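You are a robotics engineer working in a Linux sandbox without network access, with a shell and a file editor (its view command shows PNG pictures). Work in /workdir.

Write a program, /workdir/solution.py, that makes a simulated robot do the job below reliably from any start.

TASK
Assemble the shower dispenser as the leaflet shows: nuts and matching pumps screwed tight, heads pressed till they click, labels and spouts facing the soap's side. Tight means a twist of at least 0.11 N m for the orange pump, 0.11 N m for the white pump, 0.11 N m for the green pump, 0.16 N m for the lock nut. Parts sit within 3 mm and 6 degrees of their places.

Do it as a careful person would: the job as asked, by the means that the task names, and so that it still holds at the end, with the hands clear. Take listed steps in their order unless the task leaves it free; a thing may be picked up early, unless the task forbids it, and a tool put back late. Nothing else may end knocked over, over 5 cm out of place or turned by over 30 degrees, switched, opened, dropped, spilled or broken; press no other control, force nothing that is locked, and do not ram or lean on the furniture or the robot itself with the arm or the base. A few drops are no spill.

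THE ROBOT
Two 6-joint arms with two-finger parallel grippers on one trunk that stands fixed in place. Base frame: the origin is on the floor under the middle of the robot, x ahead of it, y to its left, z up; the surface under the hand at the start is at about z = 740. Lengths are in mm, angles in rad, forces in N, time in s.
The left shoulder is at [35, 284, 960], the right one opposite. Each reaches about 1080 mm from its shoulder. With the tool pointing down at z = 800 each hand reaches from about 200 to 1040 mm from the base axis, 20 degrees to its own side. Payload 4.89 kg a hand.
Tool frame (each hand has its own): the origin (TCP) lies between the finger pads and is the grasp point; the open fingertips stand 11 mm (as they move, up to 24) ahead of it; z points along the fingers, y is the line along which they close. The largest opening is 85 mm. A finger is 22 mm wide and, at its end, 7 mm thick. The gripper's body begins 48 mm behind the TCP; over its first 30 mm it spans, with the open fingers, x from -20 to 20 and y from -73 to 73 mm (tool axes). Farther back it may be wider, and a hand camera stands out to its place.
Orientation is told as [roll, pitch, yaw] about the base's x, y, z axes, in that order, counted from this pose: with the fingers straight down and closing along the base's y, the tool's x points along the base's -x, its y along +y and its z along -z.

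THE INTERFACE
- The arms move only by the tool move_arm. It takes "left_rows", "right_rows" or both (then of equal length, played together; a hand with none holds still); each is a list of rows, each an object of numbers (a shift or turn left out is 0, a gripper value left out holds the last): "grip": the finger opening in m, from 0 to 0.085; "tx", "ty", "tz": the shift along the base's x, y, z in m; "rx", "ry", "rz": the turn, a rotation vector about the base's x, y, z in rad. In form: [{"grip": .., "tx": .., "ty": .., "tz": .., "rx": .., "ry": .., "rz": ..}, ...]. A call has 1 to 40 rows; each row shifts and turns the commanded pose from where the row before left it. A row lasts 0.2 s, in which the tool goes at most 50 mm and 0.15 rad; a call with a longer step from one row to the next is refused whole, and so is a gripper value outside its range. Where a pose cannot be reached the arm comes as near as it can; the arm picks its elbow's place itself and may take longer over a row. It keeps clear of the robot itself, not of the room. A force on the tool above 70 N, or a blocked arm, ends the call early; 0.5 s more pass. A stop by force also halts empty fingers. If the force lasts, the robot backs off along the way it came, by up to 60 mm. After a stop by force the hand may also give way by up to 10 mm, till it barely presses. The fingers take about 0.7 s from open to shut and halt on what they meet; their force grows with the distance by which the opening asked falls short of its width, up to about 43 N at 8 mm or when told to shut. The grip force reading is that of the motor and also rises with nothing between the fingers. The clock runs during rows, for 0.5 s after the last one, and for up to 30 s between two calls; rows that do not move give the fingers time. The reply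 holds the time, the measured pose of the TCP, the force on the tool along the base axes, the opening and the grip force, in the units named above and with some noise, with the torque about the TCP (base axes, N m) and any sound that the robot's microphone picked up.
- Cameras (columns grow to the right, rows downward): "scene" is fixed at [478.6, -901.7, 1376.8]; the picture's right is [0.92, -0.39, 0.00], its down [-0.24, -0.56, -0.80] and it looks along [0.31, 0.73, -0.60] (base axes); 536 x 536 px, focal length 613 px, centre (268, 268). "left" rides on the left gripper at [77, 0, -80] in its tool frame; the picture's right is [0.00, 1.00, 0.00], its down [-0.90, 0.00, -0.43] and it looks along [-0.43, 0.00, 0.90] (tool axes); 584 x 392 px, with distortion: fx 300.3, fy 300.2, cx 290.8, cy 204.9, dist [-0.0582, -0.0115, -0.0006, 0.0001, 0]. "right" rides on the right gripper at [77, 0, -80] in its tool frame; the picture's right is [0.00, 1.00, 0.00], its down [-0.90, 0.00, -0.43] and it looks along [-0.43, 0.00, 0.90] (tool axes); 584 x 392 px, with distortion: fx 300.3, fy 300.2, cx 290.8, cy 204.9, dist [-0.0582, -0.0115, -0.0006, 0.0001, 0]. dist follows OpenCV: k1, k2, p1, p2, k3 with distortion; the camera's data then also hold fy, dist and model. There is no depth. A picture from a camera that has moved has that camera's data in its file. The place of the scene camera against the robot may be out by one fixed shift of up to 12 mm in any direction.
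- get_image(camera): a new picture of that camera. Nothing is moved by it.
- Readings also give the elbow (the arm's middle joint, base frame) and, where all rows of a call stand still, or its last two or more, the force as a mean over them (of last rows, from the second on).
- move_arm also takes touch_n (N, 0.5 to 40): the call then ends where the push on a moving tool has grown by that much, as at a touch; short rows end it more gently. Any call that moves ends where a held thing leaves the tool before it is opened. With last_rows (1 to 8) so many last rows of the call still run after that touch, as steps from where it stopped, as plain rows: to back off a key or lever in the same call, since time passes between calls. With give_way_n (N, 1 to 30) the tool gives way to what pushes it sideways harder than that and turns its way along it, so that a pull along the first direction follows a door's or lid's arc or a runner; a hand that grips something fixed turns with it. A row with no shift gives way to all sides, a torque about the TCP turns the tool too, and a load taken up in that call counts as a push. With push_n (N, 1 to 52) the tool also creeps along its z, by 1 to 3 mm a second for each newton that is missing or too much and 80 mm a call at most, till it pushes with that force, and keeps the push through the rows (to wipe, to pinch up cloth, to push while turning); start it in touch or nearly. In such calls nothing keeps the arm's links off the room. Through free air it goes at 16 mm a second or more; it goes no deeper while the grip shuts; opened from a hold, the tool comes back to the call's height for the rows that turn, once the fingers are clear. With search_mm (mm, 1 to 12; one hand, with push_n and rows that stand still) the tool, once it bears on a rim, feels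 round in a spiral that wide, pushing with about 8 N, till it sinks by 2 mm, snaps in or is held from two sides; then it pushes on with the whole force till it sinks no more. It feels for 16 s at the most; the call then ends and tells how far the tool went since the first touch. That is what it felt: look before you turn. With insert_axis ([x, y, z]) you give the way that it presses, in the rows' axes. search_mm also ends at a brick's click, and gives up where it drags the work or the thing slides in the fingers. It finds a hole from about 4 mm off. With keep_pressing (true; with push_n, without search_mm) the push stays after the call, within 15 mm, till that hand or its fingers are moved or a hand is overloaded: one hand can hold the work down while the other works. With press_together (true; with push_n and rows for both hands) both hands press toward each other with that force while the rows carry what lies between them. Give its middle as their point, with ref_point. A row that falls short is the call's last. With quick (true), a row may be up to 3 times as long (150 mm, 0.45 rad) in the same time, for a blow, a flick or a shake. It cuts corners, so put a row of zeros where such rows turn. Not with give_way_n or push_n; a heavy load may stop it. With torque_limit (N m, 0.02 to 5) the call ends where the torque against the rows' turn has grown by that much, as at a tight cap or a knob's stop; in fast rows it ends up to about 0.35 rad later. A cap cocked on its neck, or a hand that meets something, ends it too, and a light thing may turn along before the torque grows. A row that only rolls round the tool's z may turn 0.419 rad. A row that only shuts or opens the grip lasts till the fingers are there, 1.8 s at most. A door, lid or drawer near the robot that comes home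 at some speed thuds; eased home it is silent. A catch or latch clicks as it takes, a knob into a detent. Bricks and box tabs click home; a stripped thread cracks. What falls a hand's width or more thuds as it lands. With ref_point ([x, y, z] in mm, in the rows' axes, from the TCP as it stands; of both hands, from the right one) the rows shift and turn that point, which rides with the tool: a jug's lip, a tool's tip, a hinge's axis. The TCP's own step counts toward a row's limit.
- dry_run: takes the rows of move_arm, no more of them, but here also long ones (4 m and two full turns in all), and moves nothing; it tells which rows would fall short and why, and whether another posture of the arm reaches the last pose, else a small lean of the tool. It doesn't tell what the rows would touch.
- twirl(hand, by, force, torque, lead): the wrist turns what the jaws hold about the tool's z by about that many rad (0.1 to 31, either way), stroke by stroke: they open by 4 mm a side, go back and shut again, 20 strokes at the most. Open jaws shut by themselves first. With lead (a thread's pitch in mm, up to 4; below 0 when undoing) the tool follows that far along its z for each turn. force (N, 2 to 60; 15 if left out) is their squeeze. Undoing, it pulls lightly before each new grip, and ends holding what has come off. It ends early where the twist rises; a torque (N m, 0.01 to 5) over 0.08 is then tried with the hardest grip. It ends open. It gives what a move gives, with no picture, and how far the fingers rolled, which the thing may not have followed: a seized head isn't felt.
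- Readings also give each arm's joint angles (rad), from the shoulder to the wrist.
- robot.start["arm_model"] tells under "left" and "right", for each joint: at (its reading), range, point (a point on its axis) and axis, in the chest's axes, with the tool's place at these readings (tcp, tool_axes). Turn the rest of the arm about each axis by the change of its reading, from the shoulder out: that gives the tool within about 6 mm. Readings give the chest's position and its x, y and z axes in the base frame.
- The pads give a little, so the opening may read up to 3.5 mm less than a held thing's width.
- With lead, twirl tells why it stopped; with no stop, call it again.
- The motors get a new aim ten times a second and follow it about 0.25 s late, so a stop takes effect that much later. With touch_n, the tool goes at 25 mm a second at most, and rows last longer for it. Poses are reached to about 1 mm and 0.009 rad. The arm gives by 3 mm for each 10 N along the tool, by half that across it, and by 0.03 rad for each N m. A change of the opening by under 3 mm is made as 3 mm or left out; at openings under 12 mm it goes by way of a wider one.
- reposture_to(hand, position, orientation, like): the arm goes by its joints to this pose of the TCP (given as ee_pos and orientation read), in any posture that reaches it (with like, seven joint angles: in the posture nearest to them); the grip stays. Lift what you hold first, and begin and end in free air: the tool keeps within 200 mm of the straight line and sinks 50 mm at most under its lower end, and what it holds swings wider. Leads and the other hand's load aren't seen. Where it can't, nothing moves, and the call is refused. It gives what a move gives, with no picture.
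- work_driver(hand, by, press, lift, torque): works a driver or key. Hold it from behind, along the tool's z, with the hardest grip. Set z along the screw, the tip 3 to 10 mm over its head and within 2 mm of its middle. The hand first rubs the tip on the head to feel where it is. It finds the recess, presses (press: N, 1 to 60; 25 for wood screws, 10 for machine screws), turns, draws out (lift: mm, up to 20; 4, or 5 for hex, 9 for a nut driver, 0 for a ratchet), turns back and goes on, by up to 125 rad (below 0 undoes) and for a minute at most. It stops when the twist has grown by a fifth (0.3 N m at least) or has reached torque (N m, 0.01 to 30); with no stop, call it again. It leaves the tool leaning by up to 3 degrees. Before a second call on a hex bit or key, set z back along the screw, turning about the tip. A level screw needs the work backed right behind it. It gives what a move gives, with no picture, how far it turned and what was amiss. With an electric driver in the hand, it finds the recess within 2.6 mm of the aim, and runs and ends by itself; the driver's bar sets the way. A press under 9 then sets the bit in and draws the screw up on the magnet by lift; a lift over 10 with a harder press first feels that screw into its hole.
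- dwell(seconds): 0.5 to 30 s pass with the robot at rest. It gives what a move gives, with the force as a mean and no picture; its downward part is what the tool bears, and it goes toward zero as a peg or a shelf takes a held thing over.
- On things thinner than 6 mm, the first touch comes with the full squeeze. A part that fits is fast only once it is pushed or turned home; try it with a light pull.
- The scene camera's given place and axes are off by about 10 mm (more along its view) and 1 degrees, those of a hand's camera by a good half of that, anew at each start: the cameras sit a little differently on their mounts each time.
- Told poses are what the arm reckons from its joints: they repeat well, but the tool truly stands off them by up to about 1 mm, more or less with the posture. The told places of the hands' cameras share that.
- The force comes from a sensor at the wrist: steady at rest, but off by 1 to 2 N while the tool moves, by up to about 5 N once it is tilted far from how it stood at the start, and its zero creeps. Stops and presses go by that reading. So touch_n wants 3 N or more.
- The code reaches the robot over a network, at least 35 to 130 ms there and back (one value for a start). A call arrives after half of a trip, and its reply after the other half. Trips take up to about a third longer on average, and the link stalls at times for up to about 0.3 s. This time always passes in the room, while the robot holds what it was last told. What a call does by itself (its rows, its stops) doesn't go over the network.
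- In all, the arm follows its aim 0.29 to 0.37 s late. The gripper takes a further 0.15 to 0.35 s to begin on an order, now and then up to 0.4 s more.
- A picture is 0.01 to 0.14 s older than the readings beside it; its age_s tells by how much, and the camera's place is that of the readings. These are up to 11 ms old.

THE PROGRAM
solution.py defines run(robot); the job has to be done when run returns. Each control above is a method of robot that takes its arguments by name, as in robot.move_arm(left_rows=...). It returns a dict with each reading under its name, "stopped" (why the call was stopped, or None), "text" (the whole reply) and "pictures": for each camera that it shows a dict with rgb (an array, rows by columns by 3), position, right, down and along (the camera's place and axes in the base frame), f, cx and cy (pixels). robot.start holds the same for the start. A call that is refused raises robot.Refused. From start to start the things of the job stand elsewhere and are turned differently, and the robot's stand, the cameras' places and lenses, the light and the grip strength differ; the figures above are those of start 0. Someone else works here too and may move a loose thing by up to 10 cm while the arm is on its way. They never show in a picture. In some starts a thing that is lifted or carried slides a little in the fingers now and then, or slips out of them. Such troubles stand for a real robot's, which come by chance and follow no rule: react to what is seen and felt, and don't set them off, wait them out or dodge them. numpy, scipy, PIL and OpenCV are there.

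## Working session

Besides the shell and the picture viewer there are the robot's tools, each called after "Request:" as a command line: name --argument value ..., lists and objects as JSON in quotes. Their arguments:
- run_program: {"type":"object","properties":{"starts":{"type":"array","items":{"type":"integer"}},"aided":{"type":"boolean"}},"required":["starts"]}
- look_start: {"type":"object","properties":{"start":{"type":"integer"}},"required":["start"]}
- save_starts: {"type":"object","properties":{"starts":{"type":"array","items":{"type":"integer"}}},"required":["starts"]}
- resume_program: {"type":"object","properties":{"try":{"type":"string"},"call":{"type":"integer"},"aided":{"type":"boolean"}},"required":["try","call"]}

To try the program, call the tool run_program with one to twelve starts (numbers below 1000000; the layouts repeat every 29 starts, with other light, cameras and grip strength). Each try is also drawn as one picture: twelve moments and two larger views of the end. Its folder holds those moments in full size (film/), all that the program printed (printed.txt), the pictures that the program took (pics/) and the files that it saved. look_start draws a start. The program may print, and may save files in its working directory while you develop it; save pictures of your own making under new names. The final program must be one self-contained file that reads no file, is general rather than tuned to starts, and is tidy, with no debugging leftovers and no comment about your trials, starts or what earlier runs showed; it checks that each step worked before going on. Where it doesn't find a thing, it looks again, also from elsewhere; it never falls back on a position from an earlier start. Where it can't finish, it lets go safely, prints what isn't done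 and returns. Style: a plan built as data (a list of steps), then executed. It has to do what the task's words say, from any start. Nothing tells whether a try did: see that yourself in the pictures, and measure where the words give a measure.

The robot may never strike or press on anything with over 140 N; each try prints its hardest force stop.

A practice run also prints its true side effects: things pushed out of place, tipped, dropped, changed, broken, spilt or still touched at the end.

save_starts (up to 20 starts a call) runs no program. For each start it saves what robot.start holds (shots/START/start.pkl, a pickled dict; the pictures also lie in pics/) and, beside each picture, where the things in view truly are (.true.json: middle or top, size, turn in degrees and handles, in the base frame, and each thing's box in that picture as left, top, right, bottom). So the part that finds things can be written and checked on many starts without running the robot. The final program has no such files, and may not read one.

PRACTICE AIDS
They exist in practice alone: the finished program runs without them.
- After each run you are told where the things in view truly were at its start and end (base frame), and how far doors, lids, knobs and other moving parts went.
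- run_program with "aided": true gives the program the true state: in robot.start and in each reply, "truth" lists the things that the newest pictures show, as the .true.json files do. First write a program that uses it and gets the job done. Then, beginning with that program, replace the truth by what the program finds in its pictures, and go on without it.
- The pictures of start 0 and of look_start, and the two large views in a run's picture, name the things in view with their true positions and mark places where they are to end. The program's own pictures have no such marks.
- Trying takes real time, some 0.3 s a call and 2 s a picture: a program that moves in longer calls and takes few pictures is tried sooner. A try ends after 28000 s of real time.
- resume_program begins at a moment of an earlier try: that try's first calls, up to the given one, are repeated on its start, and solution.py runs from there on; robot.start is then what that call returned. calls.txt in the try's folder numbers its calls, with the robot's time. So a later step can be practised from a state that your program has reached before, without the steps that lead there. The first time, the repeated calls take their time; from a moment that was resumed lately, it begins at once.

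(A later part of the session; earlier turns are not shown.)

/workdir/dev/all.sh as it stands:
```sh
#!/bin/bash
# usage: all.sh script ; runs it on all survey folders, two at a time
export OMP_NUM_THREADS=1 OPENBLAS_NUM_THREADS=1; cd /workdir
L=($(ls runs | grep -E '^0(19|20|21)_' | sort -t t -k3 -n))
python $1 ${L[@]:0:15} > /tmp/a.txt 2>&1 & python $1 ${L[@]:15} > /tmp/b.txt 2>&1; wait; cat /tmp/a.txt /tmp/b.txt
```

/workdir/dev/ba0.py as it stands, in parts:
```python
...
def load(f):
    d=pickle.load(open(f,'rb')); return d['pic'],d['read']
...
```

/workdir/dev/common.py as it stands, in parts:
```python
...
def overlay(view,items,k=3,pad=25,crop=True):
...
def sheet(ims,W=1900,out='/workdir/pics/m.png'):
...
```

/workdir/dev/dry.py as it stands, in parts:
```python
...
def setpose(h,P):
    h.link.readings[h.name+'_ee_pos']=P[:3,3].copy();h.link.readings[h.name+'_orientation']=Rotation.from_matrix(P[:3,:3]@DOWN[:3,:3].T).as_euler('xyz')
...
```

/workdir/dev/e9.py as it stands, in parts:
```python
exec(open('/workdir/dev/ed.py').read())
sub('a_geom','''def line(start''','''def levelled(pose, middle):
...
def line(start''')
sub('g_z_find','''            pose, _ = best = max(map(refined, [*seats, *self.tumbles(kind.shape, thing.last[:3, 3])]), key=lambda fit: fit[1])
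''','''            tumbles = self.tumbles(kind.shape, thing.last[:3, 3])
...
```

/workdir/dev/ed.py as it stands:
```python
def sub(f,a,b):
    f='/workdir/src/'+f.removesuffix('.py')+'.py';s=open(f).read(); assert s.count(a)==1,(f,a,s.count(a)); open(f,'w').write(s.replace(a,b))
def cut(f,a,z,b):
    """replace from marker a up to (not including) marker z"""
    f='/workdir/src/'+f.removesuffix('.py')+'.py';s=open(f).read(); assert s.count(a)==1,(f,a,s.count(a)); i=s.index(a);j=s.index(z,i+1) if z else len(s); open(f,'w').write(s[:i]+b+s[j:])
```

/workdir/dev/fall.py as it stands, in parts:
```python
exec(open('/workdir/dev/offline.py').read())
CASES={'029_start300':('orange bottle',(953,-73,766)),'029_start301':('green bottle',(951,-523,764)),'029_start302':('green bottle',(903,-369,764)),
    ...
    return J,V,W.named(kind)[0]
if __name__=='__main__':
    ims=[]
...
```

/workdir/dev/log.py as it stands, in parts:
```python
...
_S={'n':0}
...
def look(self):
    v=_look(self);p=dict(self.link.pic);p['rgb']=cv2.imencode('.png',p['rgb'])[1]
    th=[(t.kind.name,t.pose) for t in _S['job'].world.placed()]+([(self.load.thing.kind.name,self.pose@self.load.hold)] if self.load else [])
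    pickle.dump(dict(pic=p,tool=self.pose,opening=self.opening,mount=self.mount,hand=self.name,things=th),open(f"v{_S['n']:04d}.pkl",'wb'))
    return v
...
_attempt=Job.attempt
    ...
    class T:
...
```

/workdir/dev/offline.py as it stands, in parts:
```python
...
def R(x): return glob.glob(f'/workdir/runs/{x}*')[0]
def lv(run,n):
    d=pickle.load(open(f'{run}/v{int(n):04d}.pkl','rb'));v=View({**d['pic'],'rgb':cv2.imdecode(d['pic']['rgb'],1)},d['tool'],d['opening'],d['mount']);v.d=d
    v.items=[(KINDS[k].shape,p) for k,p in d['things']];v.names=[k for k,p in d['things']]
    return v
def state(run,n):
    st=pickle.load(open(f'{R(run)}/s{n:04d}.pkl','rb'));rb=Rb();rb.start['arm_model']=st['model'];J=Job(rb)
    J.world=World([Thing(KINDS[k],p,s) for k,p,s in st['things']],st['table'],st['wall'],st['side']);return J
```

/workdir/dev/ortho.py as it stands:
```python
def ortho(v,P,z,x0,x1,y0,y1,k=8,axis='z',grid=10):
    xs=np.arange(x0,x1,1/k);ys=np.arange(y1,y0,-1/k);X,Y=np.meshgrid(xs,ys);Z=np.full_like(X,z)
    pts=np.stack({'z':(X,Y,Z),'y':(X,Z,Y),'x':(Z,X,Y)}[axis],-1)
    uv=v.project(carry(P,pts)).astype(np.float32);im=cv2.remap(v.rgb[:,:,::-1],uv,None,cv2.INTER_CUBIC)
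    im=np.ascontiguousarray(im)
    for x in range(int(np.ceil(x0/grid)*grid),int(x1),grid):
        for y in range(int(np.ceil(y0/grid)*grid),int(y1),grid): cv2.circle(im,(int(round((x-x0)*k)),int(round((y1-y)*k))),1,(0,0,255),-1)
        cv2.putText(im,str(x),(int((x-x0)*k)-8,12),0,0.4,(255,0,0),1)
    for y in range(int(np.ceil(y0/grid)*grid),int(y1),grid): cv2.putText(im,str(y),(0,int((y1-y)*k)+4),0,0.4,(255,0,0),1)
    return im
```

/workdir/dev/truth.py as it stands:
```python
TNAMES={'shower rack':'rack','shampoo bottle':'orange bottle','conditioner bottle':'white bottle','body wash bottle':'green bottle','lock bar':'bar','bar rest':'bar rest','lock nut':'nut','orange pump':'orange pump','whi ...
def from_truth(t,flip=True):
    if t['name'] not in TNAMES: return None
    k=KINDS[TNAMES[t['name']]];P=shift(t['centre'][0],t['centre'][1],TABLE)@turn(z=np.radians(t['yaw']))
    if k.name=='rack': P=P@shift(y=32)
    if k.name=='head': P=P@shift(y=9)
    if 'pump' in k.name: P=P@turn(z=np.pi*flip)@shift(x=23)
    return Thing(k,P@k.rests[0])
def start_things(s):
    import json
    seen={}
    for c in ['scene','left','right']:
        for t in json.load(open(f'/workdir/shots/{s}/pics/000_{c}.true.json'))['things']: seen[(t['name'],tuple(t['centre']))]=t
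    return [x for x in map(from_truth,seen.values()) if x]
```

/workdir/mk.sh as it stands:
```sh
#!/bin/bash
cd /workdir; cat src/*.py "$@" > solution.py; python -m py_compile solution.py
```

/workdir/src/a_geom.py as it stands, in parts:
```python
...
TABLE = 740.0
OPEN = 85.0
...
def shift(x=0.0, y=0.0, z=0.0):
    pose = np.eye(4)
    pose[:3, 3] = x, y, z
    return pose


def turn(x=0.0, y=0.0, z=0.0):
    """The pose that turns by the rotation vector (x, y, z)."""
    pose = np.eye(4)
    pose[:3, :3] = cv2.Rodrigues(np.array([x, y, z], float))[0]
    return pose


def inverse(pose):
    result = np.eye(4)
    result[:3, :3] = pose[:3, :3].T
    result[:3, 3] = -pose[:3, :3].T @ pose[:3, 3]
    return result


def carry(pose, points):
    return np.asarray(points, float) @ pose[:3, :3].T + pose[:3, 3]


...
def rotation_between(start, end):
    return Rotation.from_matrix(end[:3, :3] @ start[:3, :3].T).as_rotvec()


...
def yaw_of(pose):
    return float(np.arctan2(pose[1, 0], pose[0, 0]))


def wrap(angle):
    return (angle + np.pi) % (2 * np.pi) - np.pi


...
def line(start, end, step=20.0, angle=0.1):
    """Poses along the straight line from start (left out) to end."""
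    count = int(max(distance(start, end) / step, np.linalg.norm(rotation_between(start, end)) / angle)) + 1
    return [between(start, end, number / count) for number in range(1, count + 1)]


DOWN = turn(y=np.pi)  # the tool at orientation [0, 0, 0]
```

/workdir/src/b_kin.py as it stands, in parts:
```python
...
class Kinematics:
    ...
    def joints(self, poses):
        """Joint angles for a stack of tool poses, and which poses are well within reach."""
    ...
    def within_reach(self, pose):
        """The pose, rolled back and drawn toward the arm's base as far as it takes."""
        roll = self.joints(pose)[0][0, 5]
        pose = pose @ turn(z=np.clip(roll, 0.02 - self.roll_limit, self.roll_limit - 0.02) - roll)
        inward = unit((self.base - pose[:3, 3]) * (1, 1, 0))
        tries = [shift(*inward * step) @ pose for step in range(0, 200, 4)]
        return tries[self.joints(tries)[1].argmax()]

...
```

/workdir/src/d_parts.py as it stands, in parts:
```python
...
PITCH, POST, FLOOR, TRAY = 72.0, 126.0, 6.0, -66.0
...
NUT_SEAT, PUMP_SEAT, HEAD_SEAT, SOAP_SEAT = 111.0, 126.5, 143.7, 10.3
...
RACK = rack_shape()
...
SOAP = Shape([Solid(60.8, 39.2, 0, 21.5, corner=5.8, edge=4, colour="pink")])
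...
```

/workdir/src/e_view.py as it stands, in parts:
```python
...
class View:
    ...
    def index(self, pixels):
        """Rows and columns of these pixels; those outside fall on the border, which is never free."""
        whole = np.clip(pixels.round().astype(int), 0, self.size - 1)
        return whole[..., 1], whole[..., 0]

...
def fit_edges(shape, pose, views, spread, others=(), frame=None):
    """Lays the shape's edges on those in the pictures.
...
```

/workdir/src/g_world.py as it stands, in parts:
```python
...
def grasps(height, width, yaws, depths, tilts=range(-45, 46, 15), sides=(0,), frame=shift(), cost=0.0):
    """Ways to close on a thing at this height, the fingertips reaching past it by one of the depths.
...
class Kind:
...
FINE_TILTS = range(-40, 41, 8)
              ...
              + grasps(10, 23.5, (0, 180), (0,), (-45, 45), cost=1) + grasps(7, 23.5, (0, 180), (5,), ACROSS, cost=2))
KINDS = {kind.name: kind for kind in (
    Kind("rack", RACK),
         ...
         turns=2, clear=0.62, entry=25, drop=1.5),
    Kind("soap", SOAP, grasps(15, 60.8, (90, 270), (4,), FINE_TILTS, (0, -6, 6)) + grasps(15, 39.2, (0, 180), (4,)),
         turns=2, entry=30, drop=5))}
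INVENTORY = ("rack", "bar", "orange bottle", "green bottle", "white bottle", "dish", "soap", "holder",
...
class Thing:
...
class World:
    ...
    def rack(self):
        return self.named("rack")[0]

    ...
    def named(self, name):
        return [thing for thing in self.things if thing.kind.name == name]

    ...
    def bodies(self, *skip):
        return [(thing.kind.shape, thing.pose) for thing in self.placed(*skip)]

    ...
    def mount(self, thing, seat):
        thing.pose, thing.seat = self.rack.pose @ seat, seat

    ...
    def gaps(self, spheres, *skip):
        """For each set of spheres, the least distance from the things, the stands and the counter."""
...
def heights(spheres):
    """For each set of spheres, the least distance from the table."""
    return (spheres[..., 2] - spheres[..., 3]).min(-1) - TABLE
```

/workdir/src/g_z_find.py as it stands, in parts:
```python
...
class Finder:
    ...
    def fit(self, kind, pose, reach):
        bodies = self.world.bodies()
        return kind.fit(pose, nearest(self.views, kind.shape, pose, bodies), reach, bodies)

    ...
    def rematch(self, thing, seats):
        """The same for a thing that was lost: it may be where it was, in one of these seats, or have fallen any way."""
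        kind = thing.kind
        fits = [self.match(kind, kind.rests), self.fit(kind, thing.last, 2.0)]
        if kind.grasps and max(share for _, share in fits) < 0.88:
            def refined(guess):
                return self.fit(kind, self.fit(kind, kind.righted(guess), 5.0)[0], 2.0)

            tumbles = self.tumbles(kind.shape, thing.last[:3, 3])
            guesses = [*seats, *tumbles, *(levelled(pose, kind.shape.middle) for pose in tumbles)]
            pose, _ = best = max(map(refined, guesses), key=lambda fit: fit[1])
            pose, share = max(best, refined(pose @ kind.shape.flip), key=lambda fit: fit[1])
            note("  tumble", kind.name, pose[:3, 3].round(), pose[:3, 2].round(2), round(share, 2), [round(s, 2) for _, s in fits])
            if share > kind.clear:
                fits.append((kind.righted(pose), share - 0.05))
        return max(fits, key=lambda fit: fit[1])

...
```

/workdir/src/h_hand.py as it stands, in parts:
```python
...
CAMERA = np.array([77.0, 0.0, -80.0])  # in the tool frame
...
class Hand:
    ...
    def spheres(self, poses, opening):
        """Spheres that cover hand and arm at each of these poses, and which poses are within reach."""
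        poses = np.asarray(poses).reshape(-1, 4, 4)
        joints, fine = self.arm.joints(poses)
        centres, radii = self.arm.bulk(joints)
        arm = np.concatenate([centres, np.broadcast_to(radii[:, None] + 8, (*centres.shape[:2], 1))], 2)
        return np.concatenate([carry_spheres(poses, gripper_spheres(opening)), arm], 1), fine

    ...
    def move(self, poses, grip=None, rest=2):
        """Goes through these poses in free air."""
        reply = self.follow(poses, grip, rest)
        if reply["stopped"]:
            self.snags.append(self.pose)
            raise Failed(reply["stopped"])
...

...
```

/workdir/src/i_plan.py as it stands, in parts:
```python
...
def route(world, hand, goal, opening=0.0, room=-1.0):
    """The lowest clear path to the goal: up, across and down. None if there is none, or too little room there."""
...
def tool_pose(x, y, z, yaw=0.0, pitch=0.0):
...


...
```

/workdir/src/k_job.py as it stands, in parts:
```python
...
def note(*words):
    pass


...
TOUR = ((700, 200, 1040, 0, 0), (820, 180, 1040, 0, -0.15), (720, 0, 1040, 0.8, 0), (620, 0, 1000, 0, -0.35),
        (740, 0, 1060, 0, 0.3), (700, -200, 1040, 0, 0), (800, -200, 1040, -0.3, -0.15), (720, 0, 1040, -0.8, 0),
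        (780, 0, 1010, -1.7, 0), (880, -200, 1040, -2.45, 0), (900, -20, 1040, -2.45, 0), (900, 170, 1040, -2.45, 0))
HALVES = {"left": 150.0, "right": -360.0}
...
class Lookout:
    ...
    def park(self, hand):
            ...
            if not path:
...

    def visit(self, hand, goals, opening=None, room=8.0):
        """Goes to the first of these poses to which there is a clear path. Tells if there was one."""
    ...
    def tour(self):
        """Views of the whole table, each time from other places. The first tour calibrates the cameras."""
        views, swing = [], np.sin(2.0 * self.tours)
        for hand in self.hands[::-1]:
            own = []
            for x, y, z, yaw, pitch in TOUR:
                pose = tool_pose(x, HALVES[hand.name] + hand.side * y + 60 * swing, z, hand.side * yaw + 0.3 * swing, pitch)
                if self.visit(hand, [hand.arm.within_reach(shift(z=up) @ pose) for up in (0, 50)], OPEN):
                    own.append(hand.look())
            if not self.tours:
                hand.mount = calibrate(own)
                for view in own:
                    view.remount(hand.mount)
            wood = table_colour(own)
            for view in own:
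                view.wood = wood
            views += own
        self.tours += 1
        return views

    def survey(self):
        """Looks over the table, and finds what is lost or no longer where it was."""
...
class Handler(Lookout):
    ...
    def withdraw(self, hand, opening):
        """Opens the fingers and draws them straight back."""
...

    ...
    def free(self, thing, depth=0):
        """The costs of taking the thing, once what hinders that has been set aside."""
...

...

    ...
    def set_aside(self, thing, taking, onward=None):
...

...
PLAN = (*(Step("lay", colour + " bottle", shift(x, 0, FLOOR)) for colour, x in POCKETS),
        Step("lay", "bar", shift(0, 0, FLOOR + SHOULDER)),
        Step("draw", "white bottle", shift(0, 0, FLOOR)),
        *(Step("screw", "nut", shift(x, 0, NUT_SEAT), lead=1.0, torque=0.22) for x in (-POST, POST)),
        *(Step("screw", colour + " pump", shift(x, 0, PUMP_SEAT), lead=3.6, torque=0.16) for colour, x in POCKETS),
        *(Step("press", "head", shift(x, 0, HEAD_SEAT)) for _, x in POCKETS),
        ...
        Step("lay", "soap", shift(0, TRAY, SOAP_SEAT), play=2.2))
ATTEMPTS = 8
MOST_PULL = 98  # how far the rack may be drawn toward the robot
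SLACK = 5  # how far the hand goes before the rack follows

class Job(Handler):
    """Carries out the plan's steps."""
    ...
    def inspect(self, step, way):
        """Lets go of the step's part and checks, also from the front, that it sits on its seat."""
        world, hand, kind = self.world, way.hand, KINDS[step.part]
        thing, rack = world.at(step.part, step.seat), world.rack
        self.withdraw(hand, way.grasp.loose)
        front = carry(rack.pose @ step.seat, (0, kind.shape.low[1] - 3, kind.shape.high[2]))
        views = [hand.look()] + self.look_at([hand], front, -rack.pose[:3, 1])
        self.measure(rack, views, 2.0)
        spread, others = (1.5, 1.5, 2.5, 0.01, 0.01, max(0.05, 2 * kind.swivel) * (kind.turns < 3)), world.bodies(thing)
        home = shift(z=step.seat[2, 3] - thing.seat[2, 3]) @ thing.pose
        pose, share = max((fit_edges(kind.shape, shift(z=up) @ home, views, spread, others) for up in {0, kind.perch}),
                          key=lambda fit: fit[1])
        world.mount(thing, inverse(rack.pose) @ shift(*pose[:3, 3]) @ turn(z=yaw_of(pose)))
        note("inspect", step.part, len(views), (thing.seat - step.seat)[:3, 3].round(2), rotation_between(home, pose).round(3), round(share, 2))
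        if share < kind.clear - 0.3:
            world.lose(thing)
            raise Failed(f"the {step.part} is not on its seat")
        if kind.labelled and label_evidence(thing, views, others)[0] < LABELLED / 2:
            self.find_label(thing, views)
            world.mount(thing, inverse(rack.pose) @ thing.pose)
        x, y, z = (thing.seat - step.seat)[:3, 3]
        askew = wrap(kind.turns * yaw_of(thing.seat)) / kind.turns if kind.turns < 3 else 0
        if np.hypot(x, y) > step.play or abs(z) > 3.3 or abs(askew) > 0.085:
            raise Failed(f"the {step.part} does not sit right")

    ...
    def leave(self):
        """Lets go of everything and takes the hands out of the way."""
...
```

```bash
cd /workdir; export OMP_NUM_THREADS=1 OPENBLAS_NUM_THREADS=1; cat > dev/x22.py <<'E'
exec(open('/workdir/dev/dry.py').read().split('for r in sys.argv')[0])
job=state('030_start323',9999);W=job.world;v=lv(R('030_start323'),147);h=job.hands[1]
t=W.named('white bottle')[0];t.pose=[p for k,p in v.d['things'] if k=='white bottle'][0]
P=v.d['tool'];setpose(h,P);h.aim=h.pose;h.link.readings['right_gripper_width']=v.d['opening']
print(P,h.arm.joints(P),W.side,min(W.wall[1]))
job.withdraw(h,h.opening+8);P=h.aim;print(P,h.arm.joints(P))
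sp,f=h.spheres([P],85);print(f,W.gaps(sp),heights(sp))
for x,y,z,yaw,pitch in TOUR[:3]:
    g=h.arm.within_reach(tool_pose(x,HALVES['right']-y,z,-yaw,pitch));print(route(W,h,g,85,8) is not None)
for up in range(0,200,30):
    Q=h.arm.within_reach(shift(z=up)@P);sp,f=h.spheres([Q],85);print(up,Q[:3,3],f,W.gaps(sp),h.arm.joints(Q)[0])
E
python dev/x22.py
```

```text
[[   0.71   -0.01    0.71  506.1 ]
 [  -0.03   -1.      0.02 -599.9 ]
 [   0.7    -0.03   -0.71  826.3 ]
 [   0.      0.      0.      1.  ]] (array([[-1.01,  0.45,  2.62,  0.47,  0.65,  2.31]]), array([ True])) -645.0 987.5
[[   0.71   -0.01    0.71  460.26]
 [  -0.03   -1.      0.02 -601.27]
 [   0.7    -0.03   -0.71  872.36]
 [   0.      0.      0.      1.  ]] (array([[-1.15,  0.12,  2.71,  0.36,  0.71,  2.14]]), array([False]))
[False] [23.79] [117.42]
False
False
False
0 [ 460.26 -601.27  872.36] [False] [23.79] [[-1.15  0.12  2.71  0.36  0.71  2.14]]
30 [ 460.26 -601.27  902.36] [False] [23.79] [[-1.15 -0.03  2.69  0.36  0.71  2.14]]
60 [ 460.26 -601.27  932.36] [ True] [23.79] [[-1.15 -0.16  2.65  0.36  0.71  2.14]]
90 [ 460.26 -601.27  962.36] [ True] [25.] [[-1.15 -0.27  2.6   0.36  0.71  2.14]]
120 [ 460.26 -601.27  992.36] [ True] [25.] [[-1.15 -0.35  2.55  0.36  0.71  2.14]]
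150 [ 460.26 -601.27 1022.36] [ True] [25.] [[-1.15 -0.42  2.49  0.36  0.71  2.14]]
180 [ 460.26 -601.27 1052.36] [ True] [25.] [[-1.15 -0.47  2.43  0.36  0.71  2.14]]
```

```bash
cd /workdir; python - <<'E'
import pickle,glob
f=sorted(glob.glob('runs/030_start315/t0*.pkl'))[30];T=pickle.load(open(f,'rb'))
for t in T[:30]: print(t)
E
grep -h -A14 "=====.*the soap" runs/027_start*/log.txt | grep "take\|lowered\|inspect\|gripped\|measure soap" | cut -c1-140 | head -50
```

```text
{'name': 'shower rack', 'centre': [776.0, -96.0, 803.0], 'size': [280.0, 136.0, 126.0], 'yaw': -86.0, 'tilt': 0, 'foot_top_z': [740.0, 866.0]}
{'name': 'shampoo bottle', 'centre': [696.0, -553.0, 803.0], 'size': [48.0, 48.0, 126.0], 'yaw': 14.0, 'tilt': 0, 'foot_top_z': [740.0, 866.0]}
{'name': 'conditioner bottle', 'centre': [846.0, -305.0, 803.0], 'size': [48.0, 48.0, 126.0], 'yaw': 25.0, 'tilt': 0, 'foot_top_z': [740.0, 866.0]}
{'name': 'body wash bottle', 'centre': [881.0, -426.0, 803.0], 'size': [48.0, 48.0, 126.0], 'yaw': -93.0, 'tilt': 0, 'foot_top_z': [740.0, 866.0]}
{'name': 'lock bar', 'centre': [655.0, 132.0, 754.0], 'size': [280.0, 40.0, 5.0], 'yaw': -89.0, 'tilt': 0, 'foot_top_z': [752.0, 757.0]}
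{'name': 'teal soap dish', 'centre': [895.0, 225.0, 748.0], 'size': [75.0, 54.0, 16.0], 'yaw': -62.0, 'tilt': 0, 'foot_top_z': [740.0, 756.0]}
{'name': 'pink soap', 'centre': [753.0, 107.0, 751.0], 'size': [62.0, 40.0, 22.0], 'yaw': -120.0, 'tilt': 0, 'foot_top_z': [740.0, 762.0]}
{'name': 'orange pump', 'centre': [876.0, -517.0, 754.0], 'size': [29.0, 29.0, 97.0], 'yaw': -47.0, 'tilt': 90, 'foot_top_z': [740.0, 769.0]}
{'name': 'pump head', 'centre': [811.0, 174.0, 750.0], 'size': [24.0, 42.0, 21.0], 'yaw': -159.0, 'tilt': 0, 'foot_top_z': [740.0, 761.0]}
{'name': 'white pump', 'centre': [763.0, -380.0, 754.0], 'size': [29.0, 29.0, 97.0], 'yaw': 166.0, 'tilt': 90, 'foot_top_z': [740.0, 769.0]}
{'name': 'pump head', 'centre': [797.0, 252.0, 750.0], 'size': [24.0, 42.0, 21.0], 'yaw': -133.0, 'tilt': 0, 'foot_top_z': [740.0, 761.0]}
{'name': 'green pump', 'centre': [931.0, -357.0, 754.0], 'size': [29.0, 29.0, 97.0], 'yaw': 109.0, 'tilt': 90, 'foot_top_z': [740.0, 769.0]}
{'name': 'pump head', 'centre': [934.0, 117.0, 750.0], 'size': [24.0, 42.0, 21.0], 'yaw': -44.0, 'tilt': 0, 'foot_top_z': [740.0, 761.0]}
{'name': 'lock nut', 'centre': [952.0, 34.0, 747.0], 'size': [24.0, 24.0, 14.0], 'yaw': 82.0, 'tilt': 0, 'foot_top_z': [740.0, 754.0]}
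{'name': 'lock nut', 'centre': [653.0, -151.0, 747.0], 'size': [24.0, 24.0, 14.0], 'yaw': -10.0, 'tilt': 0, 'foot_top_z': [740.0, 754.0]}
{'name': 'pump holder', 'centre': [684.0, -386.0, 777.0], 'size': [190.0, 70.0, 74.0], 'yaw': -98.0, 'tilt': 0, 'foot_top_z': [740.0, 814.0]}
[405 1507s] take soap left tilts 0.28 0.28 width 60.8 to [ 741. -102.  750.]
[410 1525s] measure soap 2 [-0.24  0.35  0.  ] [0. 0. 0.] 0.98
[413 1530s] gripped soap 62.0 [ 0.4 -0.8 -0.1] [-0.26  0.39  0.03]
[421 1547s] lowered [0.26 0.24 3.3 ]
[426 1554s] inspect soap 2 [-0.37  0.81  1.46] [-0.    0.    0.02] 1.0
[1277 3265s] take soap left tilts 0.28 0.28 width 60.8 to [730. -17. 750.]
[1281 3280s] measure soap 2 [ 3.29 -1.81  0.  ] [0. 0. 0.] 0.72
[1284 3284s] gripped soap 62.0 [0.8 1.  0.6] [ 0.4   0.07 -0.68]
[1293 3306s] lowered [ 0.44 -0.5   3.3 ]
[1298 3312s] inspect soap 2 [ 0.47 -0.91 -1.65] [-0.   -0.   -0.01] 0.74
[599 1835s] take soap left tilts 0.28 0.28 width 60.8 to [732. -64. 750.]
[603 1845s] measure soap 2 [ 0.16 -0.12  0.  ] [0.   0.   0.01] 0.67
[606 1850s] gripped soap 61.9 [0.6 0.  0. ] [-0.14 -0.01  0.31]
[614 1868s] lowered [ 0.08 -0.27  3.7 ]
[619 1874s] inspect soap 2 [-0.25 -2.3   1.19] [ 0.   -0.    0.01] 1.0
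[422 1489s] take soap left tilts 0.28 0.28 width 60.8 to [ 735. -101.  750.]
[426 1500s] measure soap 2 [ 0.3  -0.04  0.  ] [0. 0. 0.] 0.89
[429 1505s] gripped soap 62.0 [-1.  -0.3  0.7] [-0.72  0.72 -0.05]
[437 1522s] lowered [ 0.28 -0.3   2.8 ]
[442 1528s] inspect soap 2 [-0.31 -1.28  0.93] [-0. -0. -0.] 1.0
[476 1551s] take soap left tilts 0.28 0.28 width 60.8 to [743. -70. 750.]
[480 1562s] measure soap 2 [0.43 0.07 0.  ] [0. 0. 0.] 0.92
[483 1566s] gripped soap 62.0 [-0.7  1.1  1.1] [-0.42  0.51 -0.13]
[491 1582s] lowered [ 0.31 -0.24  3.  ]
[496 1588s] inspect soap 2 [ 1.6  -1.01  1.09] [-0. -0. -0.] 1.0
[375 1374s] take soap left tilts 0.28 0.28 width 60.8 to [ 735. -144.  750.]
[379 1387s] measure soap 2 [ 0.15 -0.36  0.  ] [0. 0. 0.] 0.93
[382 1392s] gripped soap 62.1 [0.5 0.6 0.3] [ 0.3  -0.49  0.18]
[390 1409s] lowered [-0.03 -0.37  3.6 ]
[395 1416s] inspect soap 2 [-0.6  -2.73  0.34] [-0.   -0.    0.01] 1.0
[416 1508s] take soap left tilts 0.28 0.28 width 60.8 to [739. -94. 750.]
[420 1520s] measure soap 2 [-0.09 -0.4   0.  ] [ 0.  0. -0.] 0.73
[423 1525s] gripped soap 62.0 [ 0.3  0.3 -0.6] [ 0.27  0.14 -0.33]
[433 1547s] take soap left tilts 0.28 0.28 width 60.8 to [739. -94. 750.]
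[437 1554s] measure soap 2 [0.46 0.74 0.  ] [0. 0. 0.] 0.7
[440 1559s] gripped soap 62.0 [ 1.3  0.4 -0.6] [ 0.17 -0.06  0.01]
[485 1636s] take soap left tilts 0.28 0.28 width 60.8 to [728.  34. 750.]
[489 1648s] measure soap 2 [ 0.42 -0.48  0.  ] [0. 0. 0.] 0.86
[492 1653s] gripped soap 61.9 [ 1.5 -0.9  0.7] [-0.36 -0.19  0.37]
[500 1671s] lowered [ 0.23 -0.69  2.9 ]
[505 1678s] inspect soap 2 [ 1.56 -1.08  0.96] [ 0. -0.  0.] 1.0
```

```bash
cd /workdir; export OMP_NUM_THREADS=1 OPENBLAS_NUM_THREADS=1; cat > dev/e10.py <<'E'
exec(open('/workdir/dev/ed.py').read())
sub('b_kin','rolled back and drawn toward the arm\'s base as far as it takes','rolled back and shifted toward the arm\'s base, or from it, as far as it takes')
sub('b_kin','for step in range(0, 200, 4)]','for step in sorted(range(-100, 200, 4), key=abs)]')
cut('g_z_find','''            pose, _ = best = max(map(refined, guesses)''','''            note("  tumble"''','''            best = sorted(map(refined, guesses), key=lambda fit: -fit[1])[:3]
            pose, share = max(best + [refined(pose @ kind.shape.flip) for pose, _ in best], key=lambda fit: fit[1])
''')
sub('k_job','''            if not self.tours:
''','''            if not own:
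                continue
            if not self.tours:
''')
E
python dev/e10.py
cat > dev/x23.py <<'E'
exec(open('/workdir/dev/offline.py').read())
import re
S=[]
for run in sorted(glob.glob('runs/02[567]_*')):
    log=open(run+'/log.txt').read()
    for n in re.findall(r'\[(\d+) \d+s\] inspect soap',log)[:1]:
        n=int(n);ns=sorted(int(f[-8:-4]) for f in glob.glob(run+'/v*.pkl'));ns=[m for m in ns if m<=n][-2:]
        V=[lv(run,m) for m in ns];S.append((run,V))
if __name__=='__main__':
    ims=[]
    for run,V in S[:10]:
        it=V[-1].items;i=V[-1].names.index('soap');others=[b for j,b in enumerate(it) if j!=i]
        p,s=fit_edges(SOAP,it[i][1],V,(1.5,1.5,2.5,.01,.01,.05),others)
        for v in V: ims.append(overlay(v,[(SOAP,p)],k=3,pad=50))
    sheet(ims)
E
python dev/x23.py
```

```text
(no output)
```

View /workdir/pics/m.png

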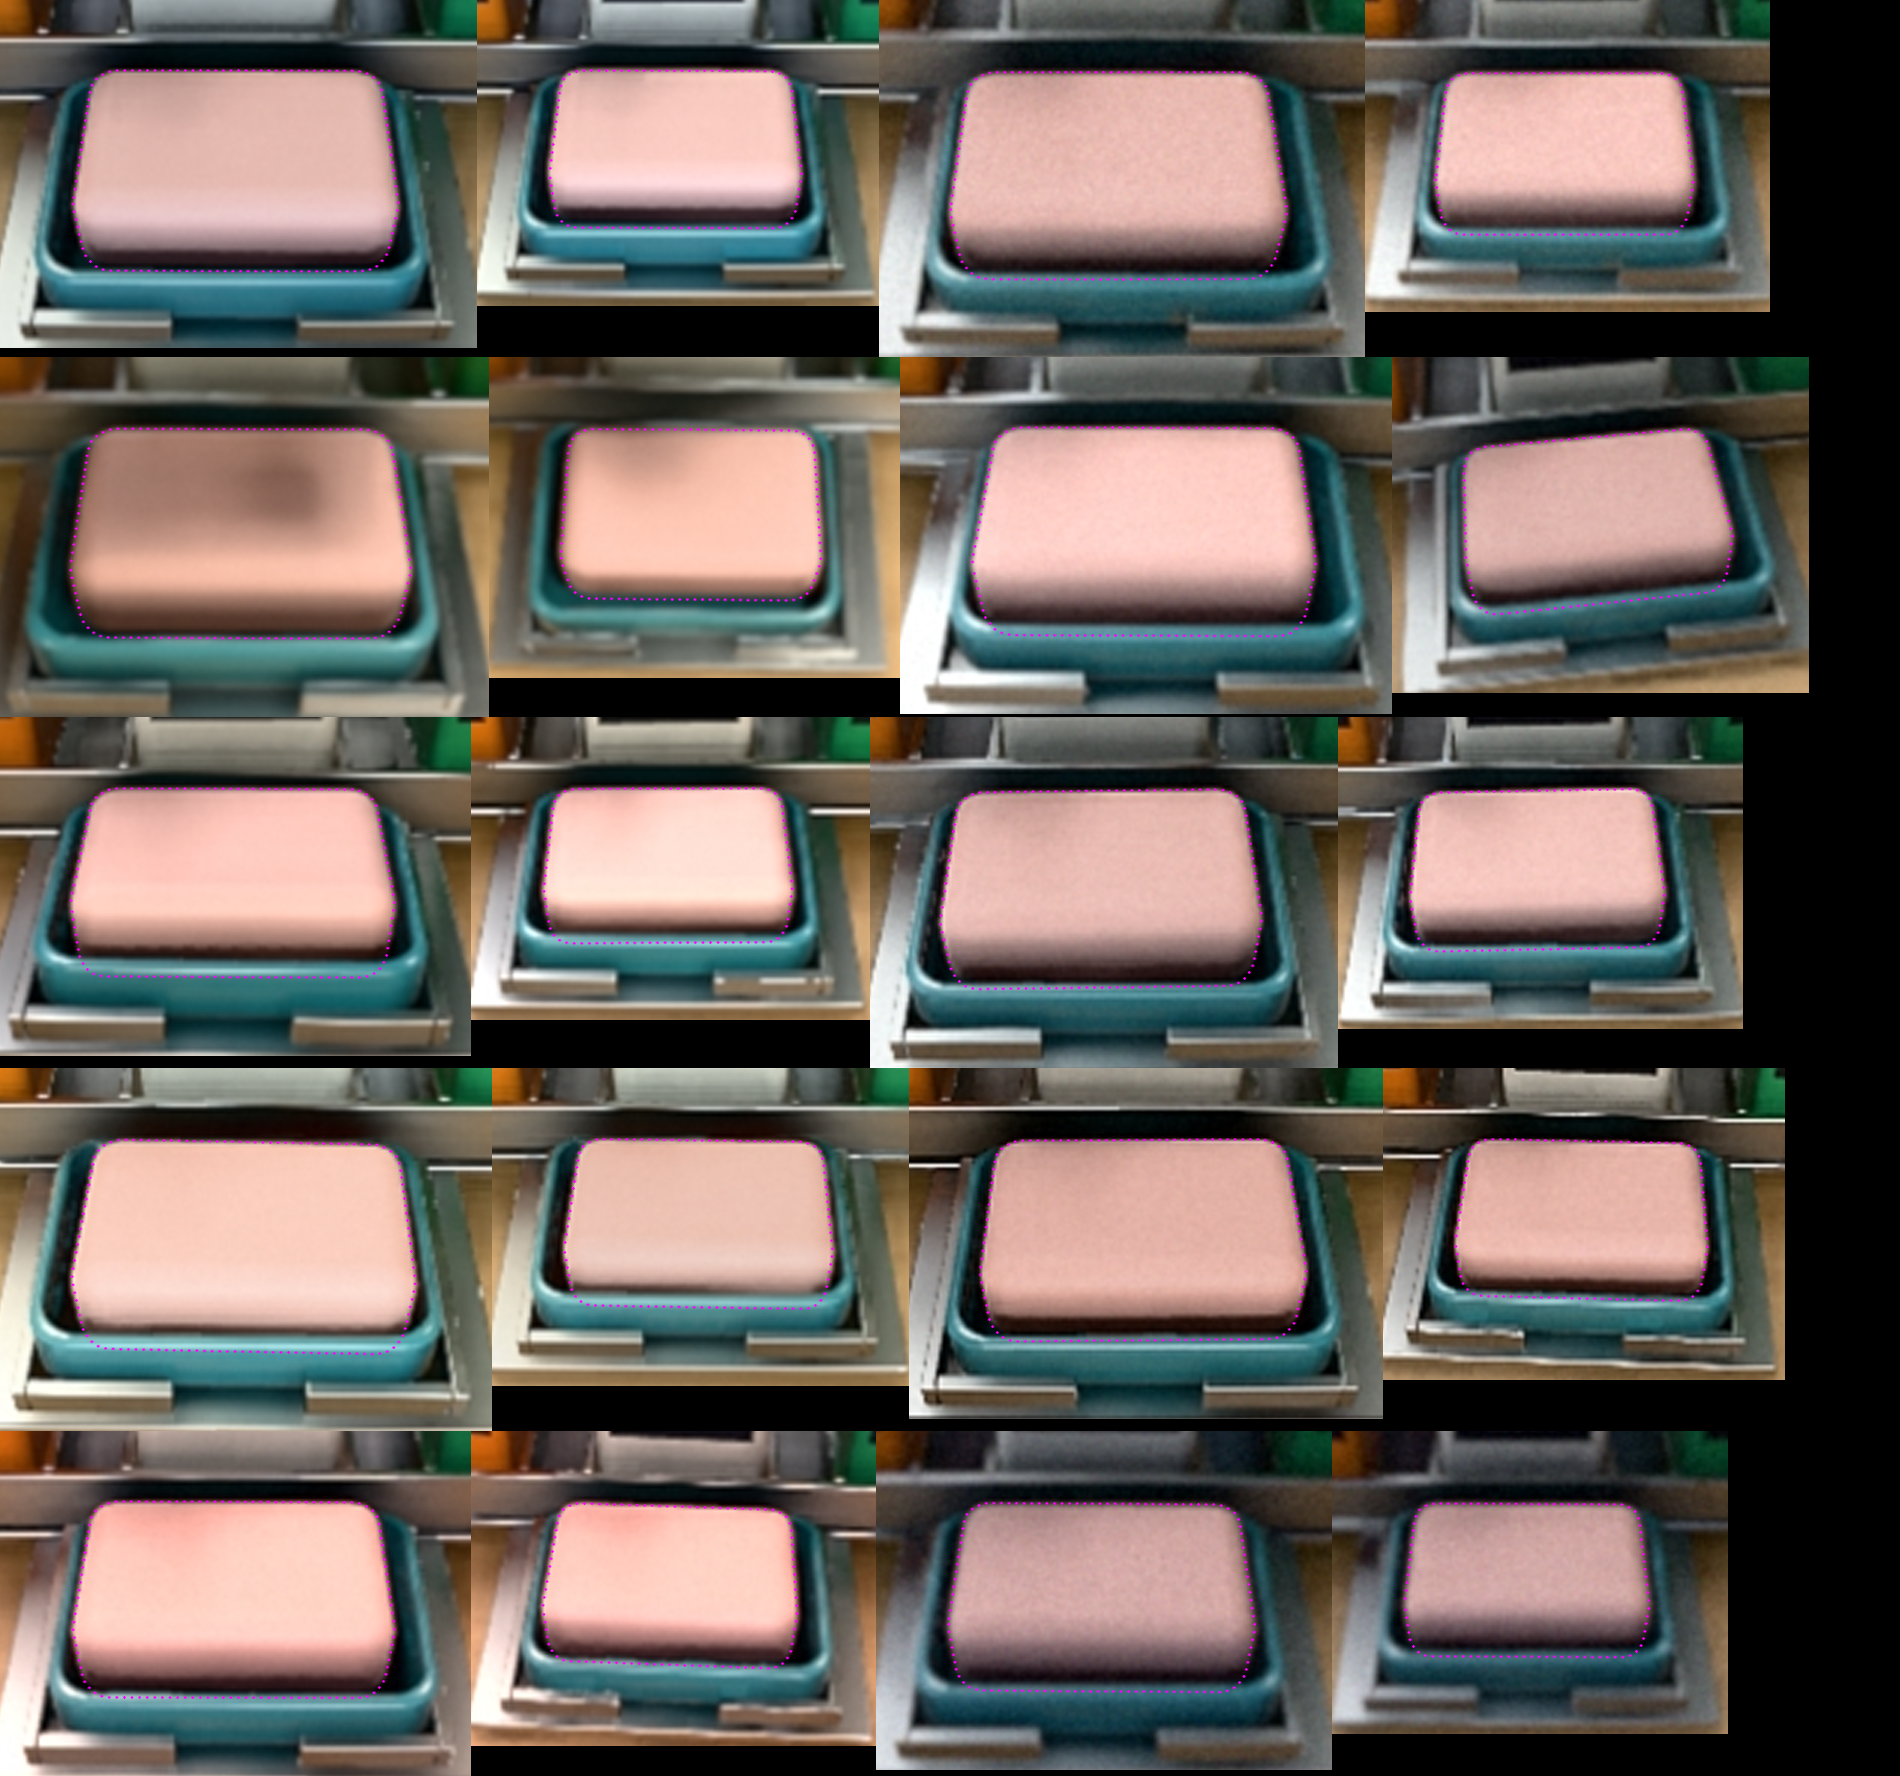

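```bash
cd /workdir; export OMP_NUM_THREADS=1 OPENBLAS_NUM_THREADS=1; cat > dev/e11.py <<'E'
exec(open('/workdir/dev/ed.py').read())
sub('g_world','''KINDS = {kind.name''','''SOAP_GRASPS = ([grasp for tilt in FINE_TILTS  # the fingertips' lowest corners stay above the dish's rim
                for grasp in grasps(13.2 + 11 * abs(np.sin(np.radians(tilt))), 60.8, (90, 270), (0,), (tilt,), (0, -6, 6))]
               + grasps(15, 39.2, (0, 180), (2,), (-15, 0, 15))
               + grasps(15, 60.8, (90, 270), (4,), cost=0.5) + grasps(15, 39.2, (0, 180), (4,), cost=0.5))
KINDS = {kind.name''')
sub('g_world','''    Kind("soap", SOAP, grasps(15, 60.8, (90, 270), (4,), FINE_TILTS, (0, -6, 6)) + grasps(15, 39.2, (0, 180), (4,)),
         turns=2, entry=30, drop=5))}''','''    Kind("soap", SOAP, SOAP_GRASPS, turns=2, entry=30))}''')
cut('k_job','''        world.mount(thing, inverse(rack.pose) @ shift(*pose[:3, 3])''','''        if share < kind.clear - 0.3''','''        if abs(pose - home)[2, 3] < kind.rise:
            pose = fit_edges(kind.shape, home, views, np.multiply(spread, (1, 1, 0, 0, 0, 1)), others)[0]
        world.mount(thing, inverse(rack.pose) @ shift(*pose[:3, 3]) @ turn(z=yaw_of(pose)))
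        note("inspect", step.part, len(views), (thing.seat - step.seat)[:3, 3].round(2), rotation_between(home, pose).round(3), round(share, 2))
''')
sub('k_job','kind.rise','HEIGHT_PLAY')
sub('k_job','abs(z) > 3.3','abs(z) > 1')
sub('k_job','ATTEMPTS = 8\n','ATTEMPTS = 8\nHEIGHT_PLAY = 3.6  # how far above or below its seat a part may show\n')
E
python dev/e11.py
cat > dev/soaptest.py <<'E'

# practice only: dish and soap against a phantom dispenser
def run(robot):
    import contextlib,sys
    out=sys.stdout;f=open('log.txt','w')
    with contextlib.redirect_stdout(f):
        J=Job(robot);W=J.world;J.survey()
        ph=[Thing(KINDS[s.part],W.rack.pose@s.seat,s.seat) for s in PLAN[:-2] if s.action!='draw']
        W.things+=ph
        def top():
            hand=min(J.hands,key=lambda h:h.pose[2,3]);W.things[:]=[t for t in W.things if t not in ph]
            p=carry(W.rack.pose,(0,TRAY,0));goals=[]
            for yaw in (0,.6,-.6,np.pi):
                T=shift(*p[:2],TABLE+175)@turn(z=yaw)@turn(y=-0.35)@DOWN@shift(*-CAMERA);goals.append(T)
                T=shift(*p[:2],TABLE+175)@turn(z=yaw)@turn(y=0.35)@DOWN@shift(*-CAMERA);goals.append(T)
            goals.sort(key=lambda T:(T[:3,:3]@[-0.43,0,0.9])[2])
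            if J.visit(hand,goals,OPEN):
                v=hand.look();d=W.named('dish')[0];s=W.named('soap')[0];L=(1.5,1.5,0,0,0,.01)
                r=fit_edges(RACK,W.rack.pose,[v],L,W.bodies(W.rack))[0];o=[]
                for t in (d,s):
                    if t.seat is None: continue
                    z=FLOOR if t is d else SOAP_SEAT;g=t.pose.copy();g[2,3]=TABLE+z
                    q,sh=fit_edges(t.kind.shape,g,[v],(2,2,0,0,0,.04),W.bodies(t));q=inverse(r)@q
                    o+=[t.kind.name,(q[:2,3]-(0,TRAY)).round(1),round(np.degrees(wrap(2*yaw_of(q))/2),1),'seen',(t.seat[:2,3]-(0,TRAY)).round(1)]
                print('TOP',_S['n'],*o,'rack',(inverse(r)@W.rack.pose)[:2,3].round(1),flush=True);print('TOP',*o,file=out)
                hand.move(line(hand.aim,shift(z=200)@hand.aim)) if hand.arm.joints(shift(z=200)@hand.aim)[1][0] else J.park(hand)
            W.things+=ph
            for t in ph: t.pose=W.rack.pose@t.seat
        try:
            PLAN[-1].play=9
            _attempt(J,J.lay,PLAN[-2]);top()
            for k in range(3):
                _attempt(J,J.lay,PLAN[-1]);top()
                if k<2: s=W.named('soap')[0];J.set_aside(s,J.free(s))
        except Failed as e: print('FAILED',e,file=out)
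        J.leave()
E
./mk.sh dev/log.py dev/soaptest.py; dev/all.sh dev/dry.py
```

```text
0 18s | oB:r wB:r gB:r bar:r nut:r nut:r oP:r wP:r wP:r gP:r head:l head:l head:r head:l head:r dish:l soap:r
1 17s | oB:r wB:r gB:r bar:r nut:l nut:r oP:r wP:r gP:r head:l head:r head:l head:r dish:l soap:r soap:l
2 19s | oB:r wB:r gB:r bar:r nut:l nut:r oP:r wP:r gP:r gP:r head:l head:l head:r head:l head:r dish:l soap:l soap:l
3 19s | oB:r wB:r gB:r bar:l nut:l nut:r oP:l wP:r wP:r gP:r gP:r head:l head:l head:l dish:l soap:r
4 17s | oB:r wB:r gB:r bar:r nut:r wP:r nut:r oP:r wP:r gP:r gP:l head:l head:r head:l head:r dish:l soap:l
5 16s | oB:r wB:r gB:l bar:r nut:r nut:l nut:r oP:r wP:r gP:r head:l head:l head:l head:r dish:l soap:l
6 19s | oB:l wB:r gB:r bar:r nut:l nut:r oP:r oP:r wP:r wP:r gP:r head:l head:l head:l dish:l soap:l soap:l
7 25s | oB:r wB:r gB:r bar:r PULL63 head:l nut:l soap:r nut:l nut:l nut:r nut:r oP:r oP:l wP:l wP:r gP:r head:r head:l head:r head:l head:r dish:l soap:r soap:l
8 16s | oB:r wB:r gB:r bar:r nut:r nut:r oP:r wP:r wP:r gP:r head:l head:r head:l head:r dish:r soap:l
9 17s | oB:r wB:r gB:r bar:r nut:l nut:r oP:r wP:r wP:l gP:r head:l head:l head:l head:r dish:l soap:l
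10 17s | oB:r wB:r gB:r bar:r nut:l nut:r nut:r oP:l wP:r gP:r head:l head:r head:l head:r head:r dish:l soap:l
11 19s | oB:r wB:r gB:r bar:r nut:l nut:r oP:r wP:r wP:l gP:r gP:l head:l head:l head:r head:r head:r dish:l soap:l
12 17s | oB:r wB:r gB:r bar:r nut:r nut:r oP:r oP:l wP:r gP:r head:l head:l head:r head:l head:r dish:l soap:l
13 23s | oB:r wB:r gB:r bar:r nut:l nut:r oP:r oP:l wP:r wP:l gP:r gP:l head:l head:l head:r head:l head:r dish:r dish:l soap:l
14 16s | oB:r wB:r gB:r bar:r nut:r nut:r oP:r wP:r wP:r gP:r head:r head:l head:r head:l head:r dish:l soap:l
15 17s | oB:l wB:r gB:r bar:r nut:l nut:r oP:r oP:r wP:r gP:r head:r head:l head:r head:r head:r dish:l soap:r
16 18s | oB:l wB:r gB:r bar:r nut:r nut:r nut:r oP:r oP:l wP:r gP:r head:l head:l head:r head:l head:r dish:l soap:l
17 23s | oB:r wB:r gB:r NOVIEW bar:l PULL35 nut:r nut:r NOVIEW oP:r wP:r gP:r head:l head:l head:l dish:l soap:l
18 15s | oB:r wB:r gB:r bar:r nut:r nut:r oP:r oP:l wP:r gP:l head:l head:r head:r dish:l soap:r
19 14s | oB:r wB:r gB:r bar:r nut:r nut:r oP:r wP:r gP:r head:r head:r head:l head:r dish:l soap:l
20 16s | oB:r wB:r gB:r bar:r nut:r nut:r oP:r oP:l wP:r gP:r head:l head:l head:r head:r head:r dish:l soap:l
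21 19s | oB:r wB:r gB:r bar:r nut:l nut:r oP:r oP:r wP:r wP:r gP:l head:l head:l head:r head:r dish:l soap:l
22 20s | oB:l wB:r gB:r bar:r nut:l nut:r nut:r oP:r oP:r wP:r wP:r gP:r gP:r head:l head:l head:l dish:l soap:l
23 22s nut:r | oB:r wB:r gB:r bar:r nut:r nut:r oP:r oP:l wP:r wP:l gP:r gP:l head:l head:l head:r head:l head:r dish:l soap:r
24 21s | oB:r wB:r gB:r bar:r nut:r nut:l nut:r nut:r oP:r wP:r gP:l gP:l head:l head:l head:l head:r dish:l soap:l
25 19s soap:r | oB:r wB:r gB:r bar:r nut:l nut:l nut:r oP:r wP:r gP:r gP:r head:l head:l head:r head:l head:r dish:l soap:l
26 17s | oB:l wB:r gB:r bar:r nut:l nut:r oP:r wP:l gP:r gP:l head:l head:l head:l head:r dish:l soap:l soap:r
27 19s | oB:r wB:r gB:l bar:r nut:l nut:r nut:r oP:r oP:r wP:r wP:l gP:r head:l head:r head:l head:r dish:l soap:l
28 14s | oB:r wB:r gB:r bar:r nut:r nut:r oP:r wP:r gP:r head:l head:r head:l head:r dish:l soap:r
```

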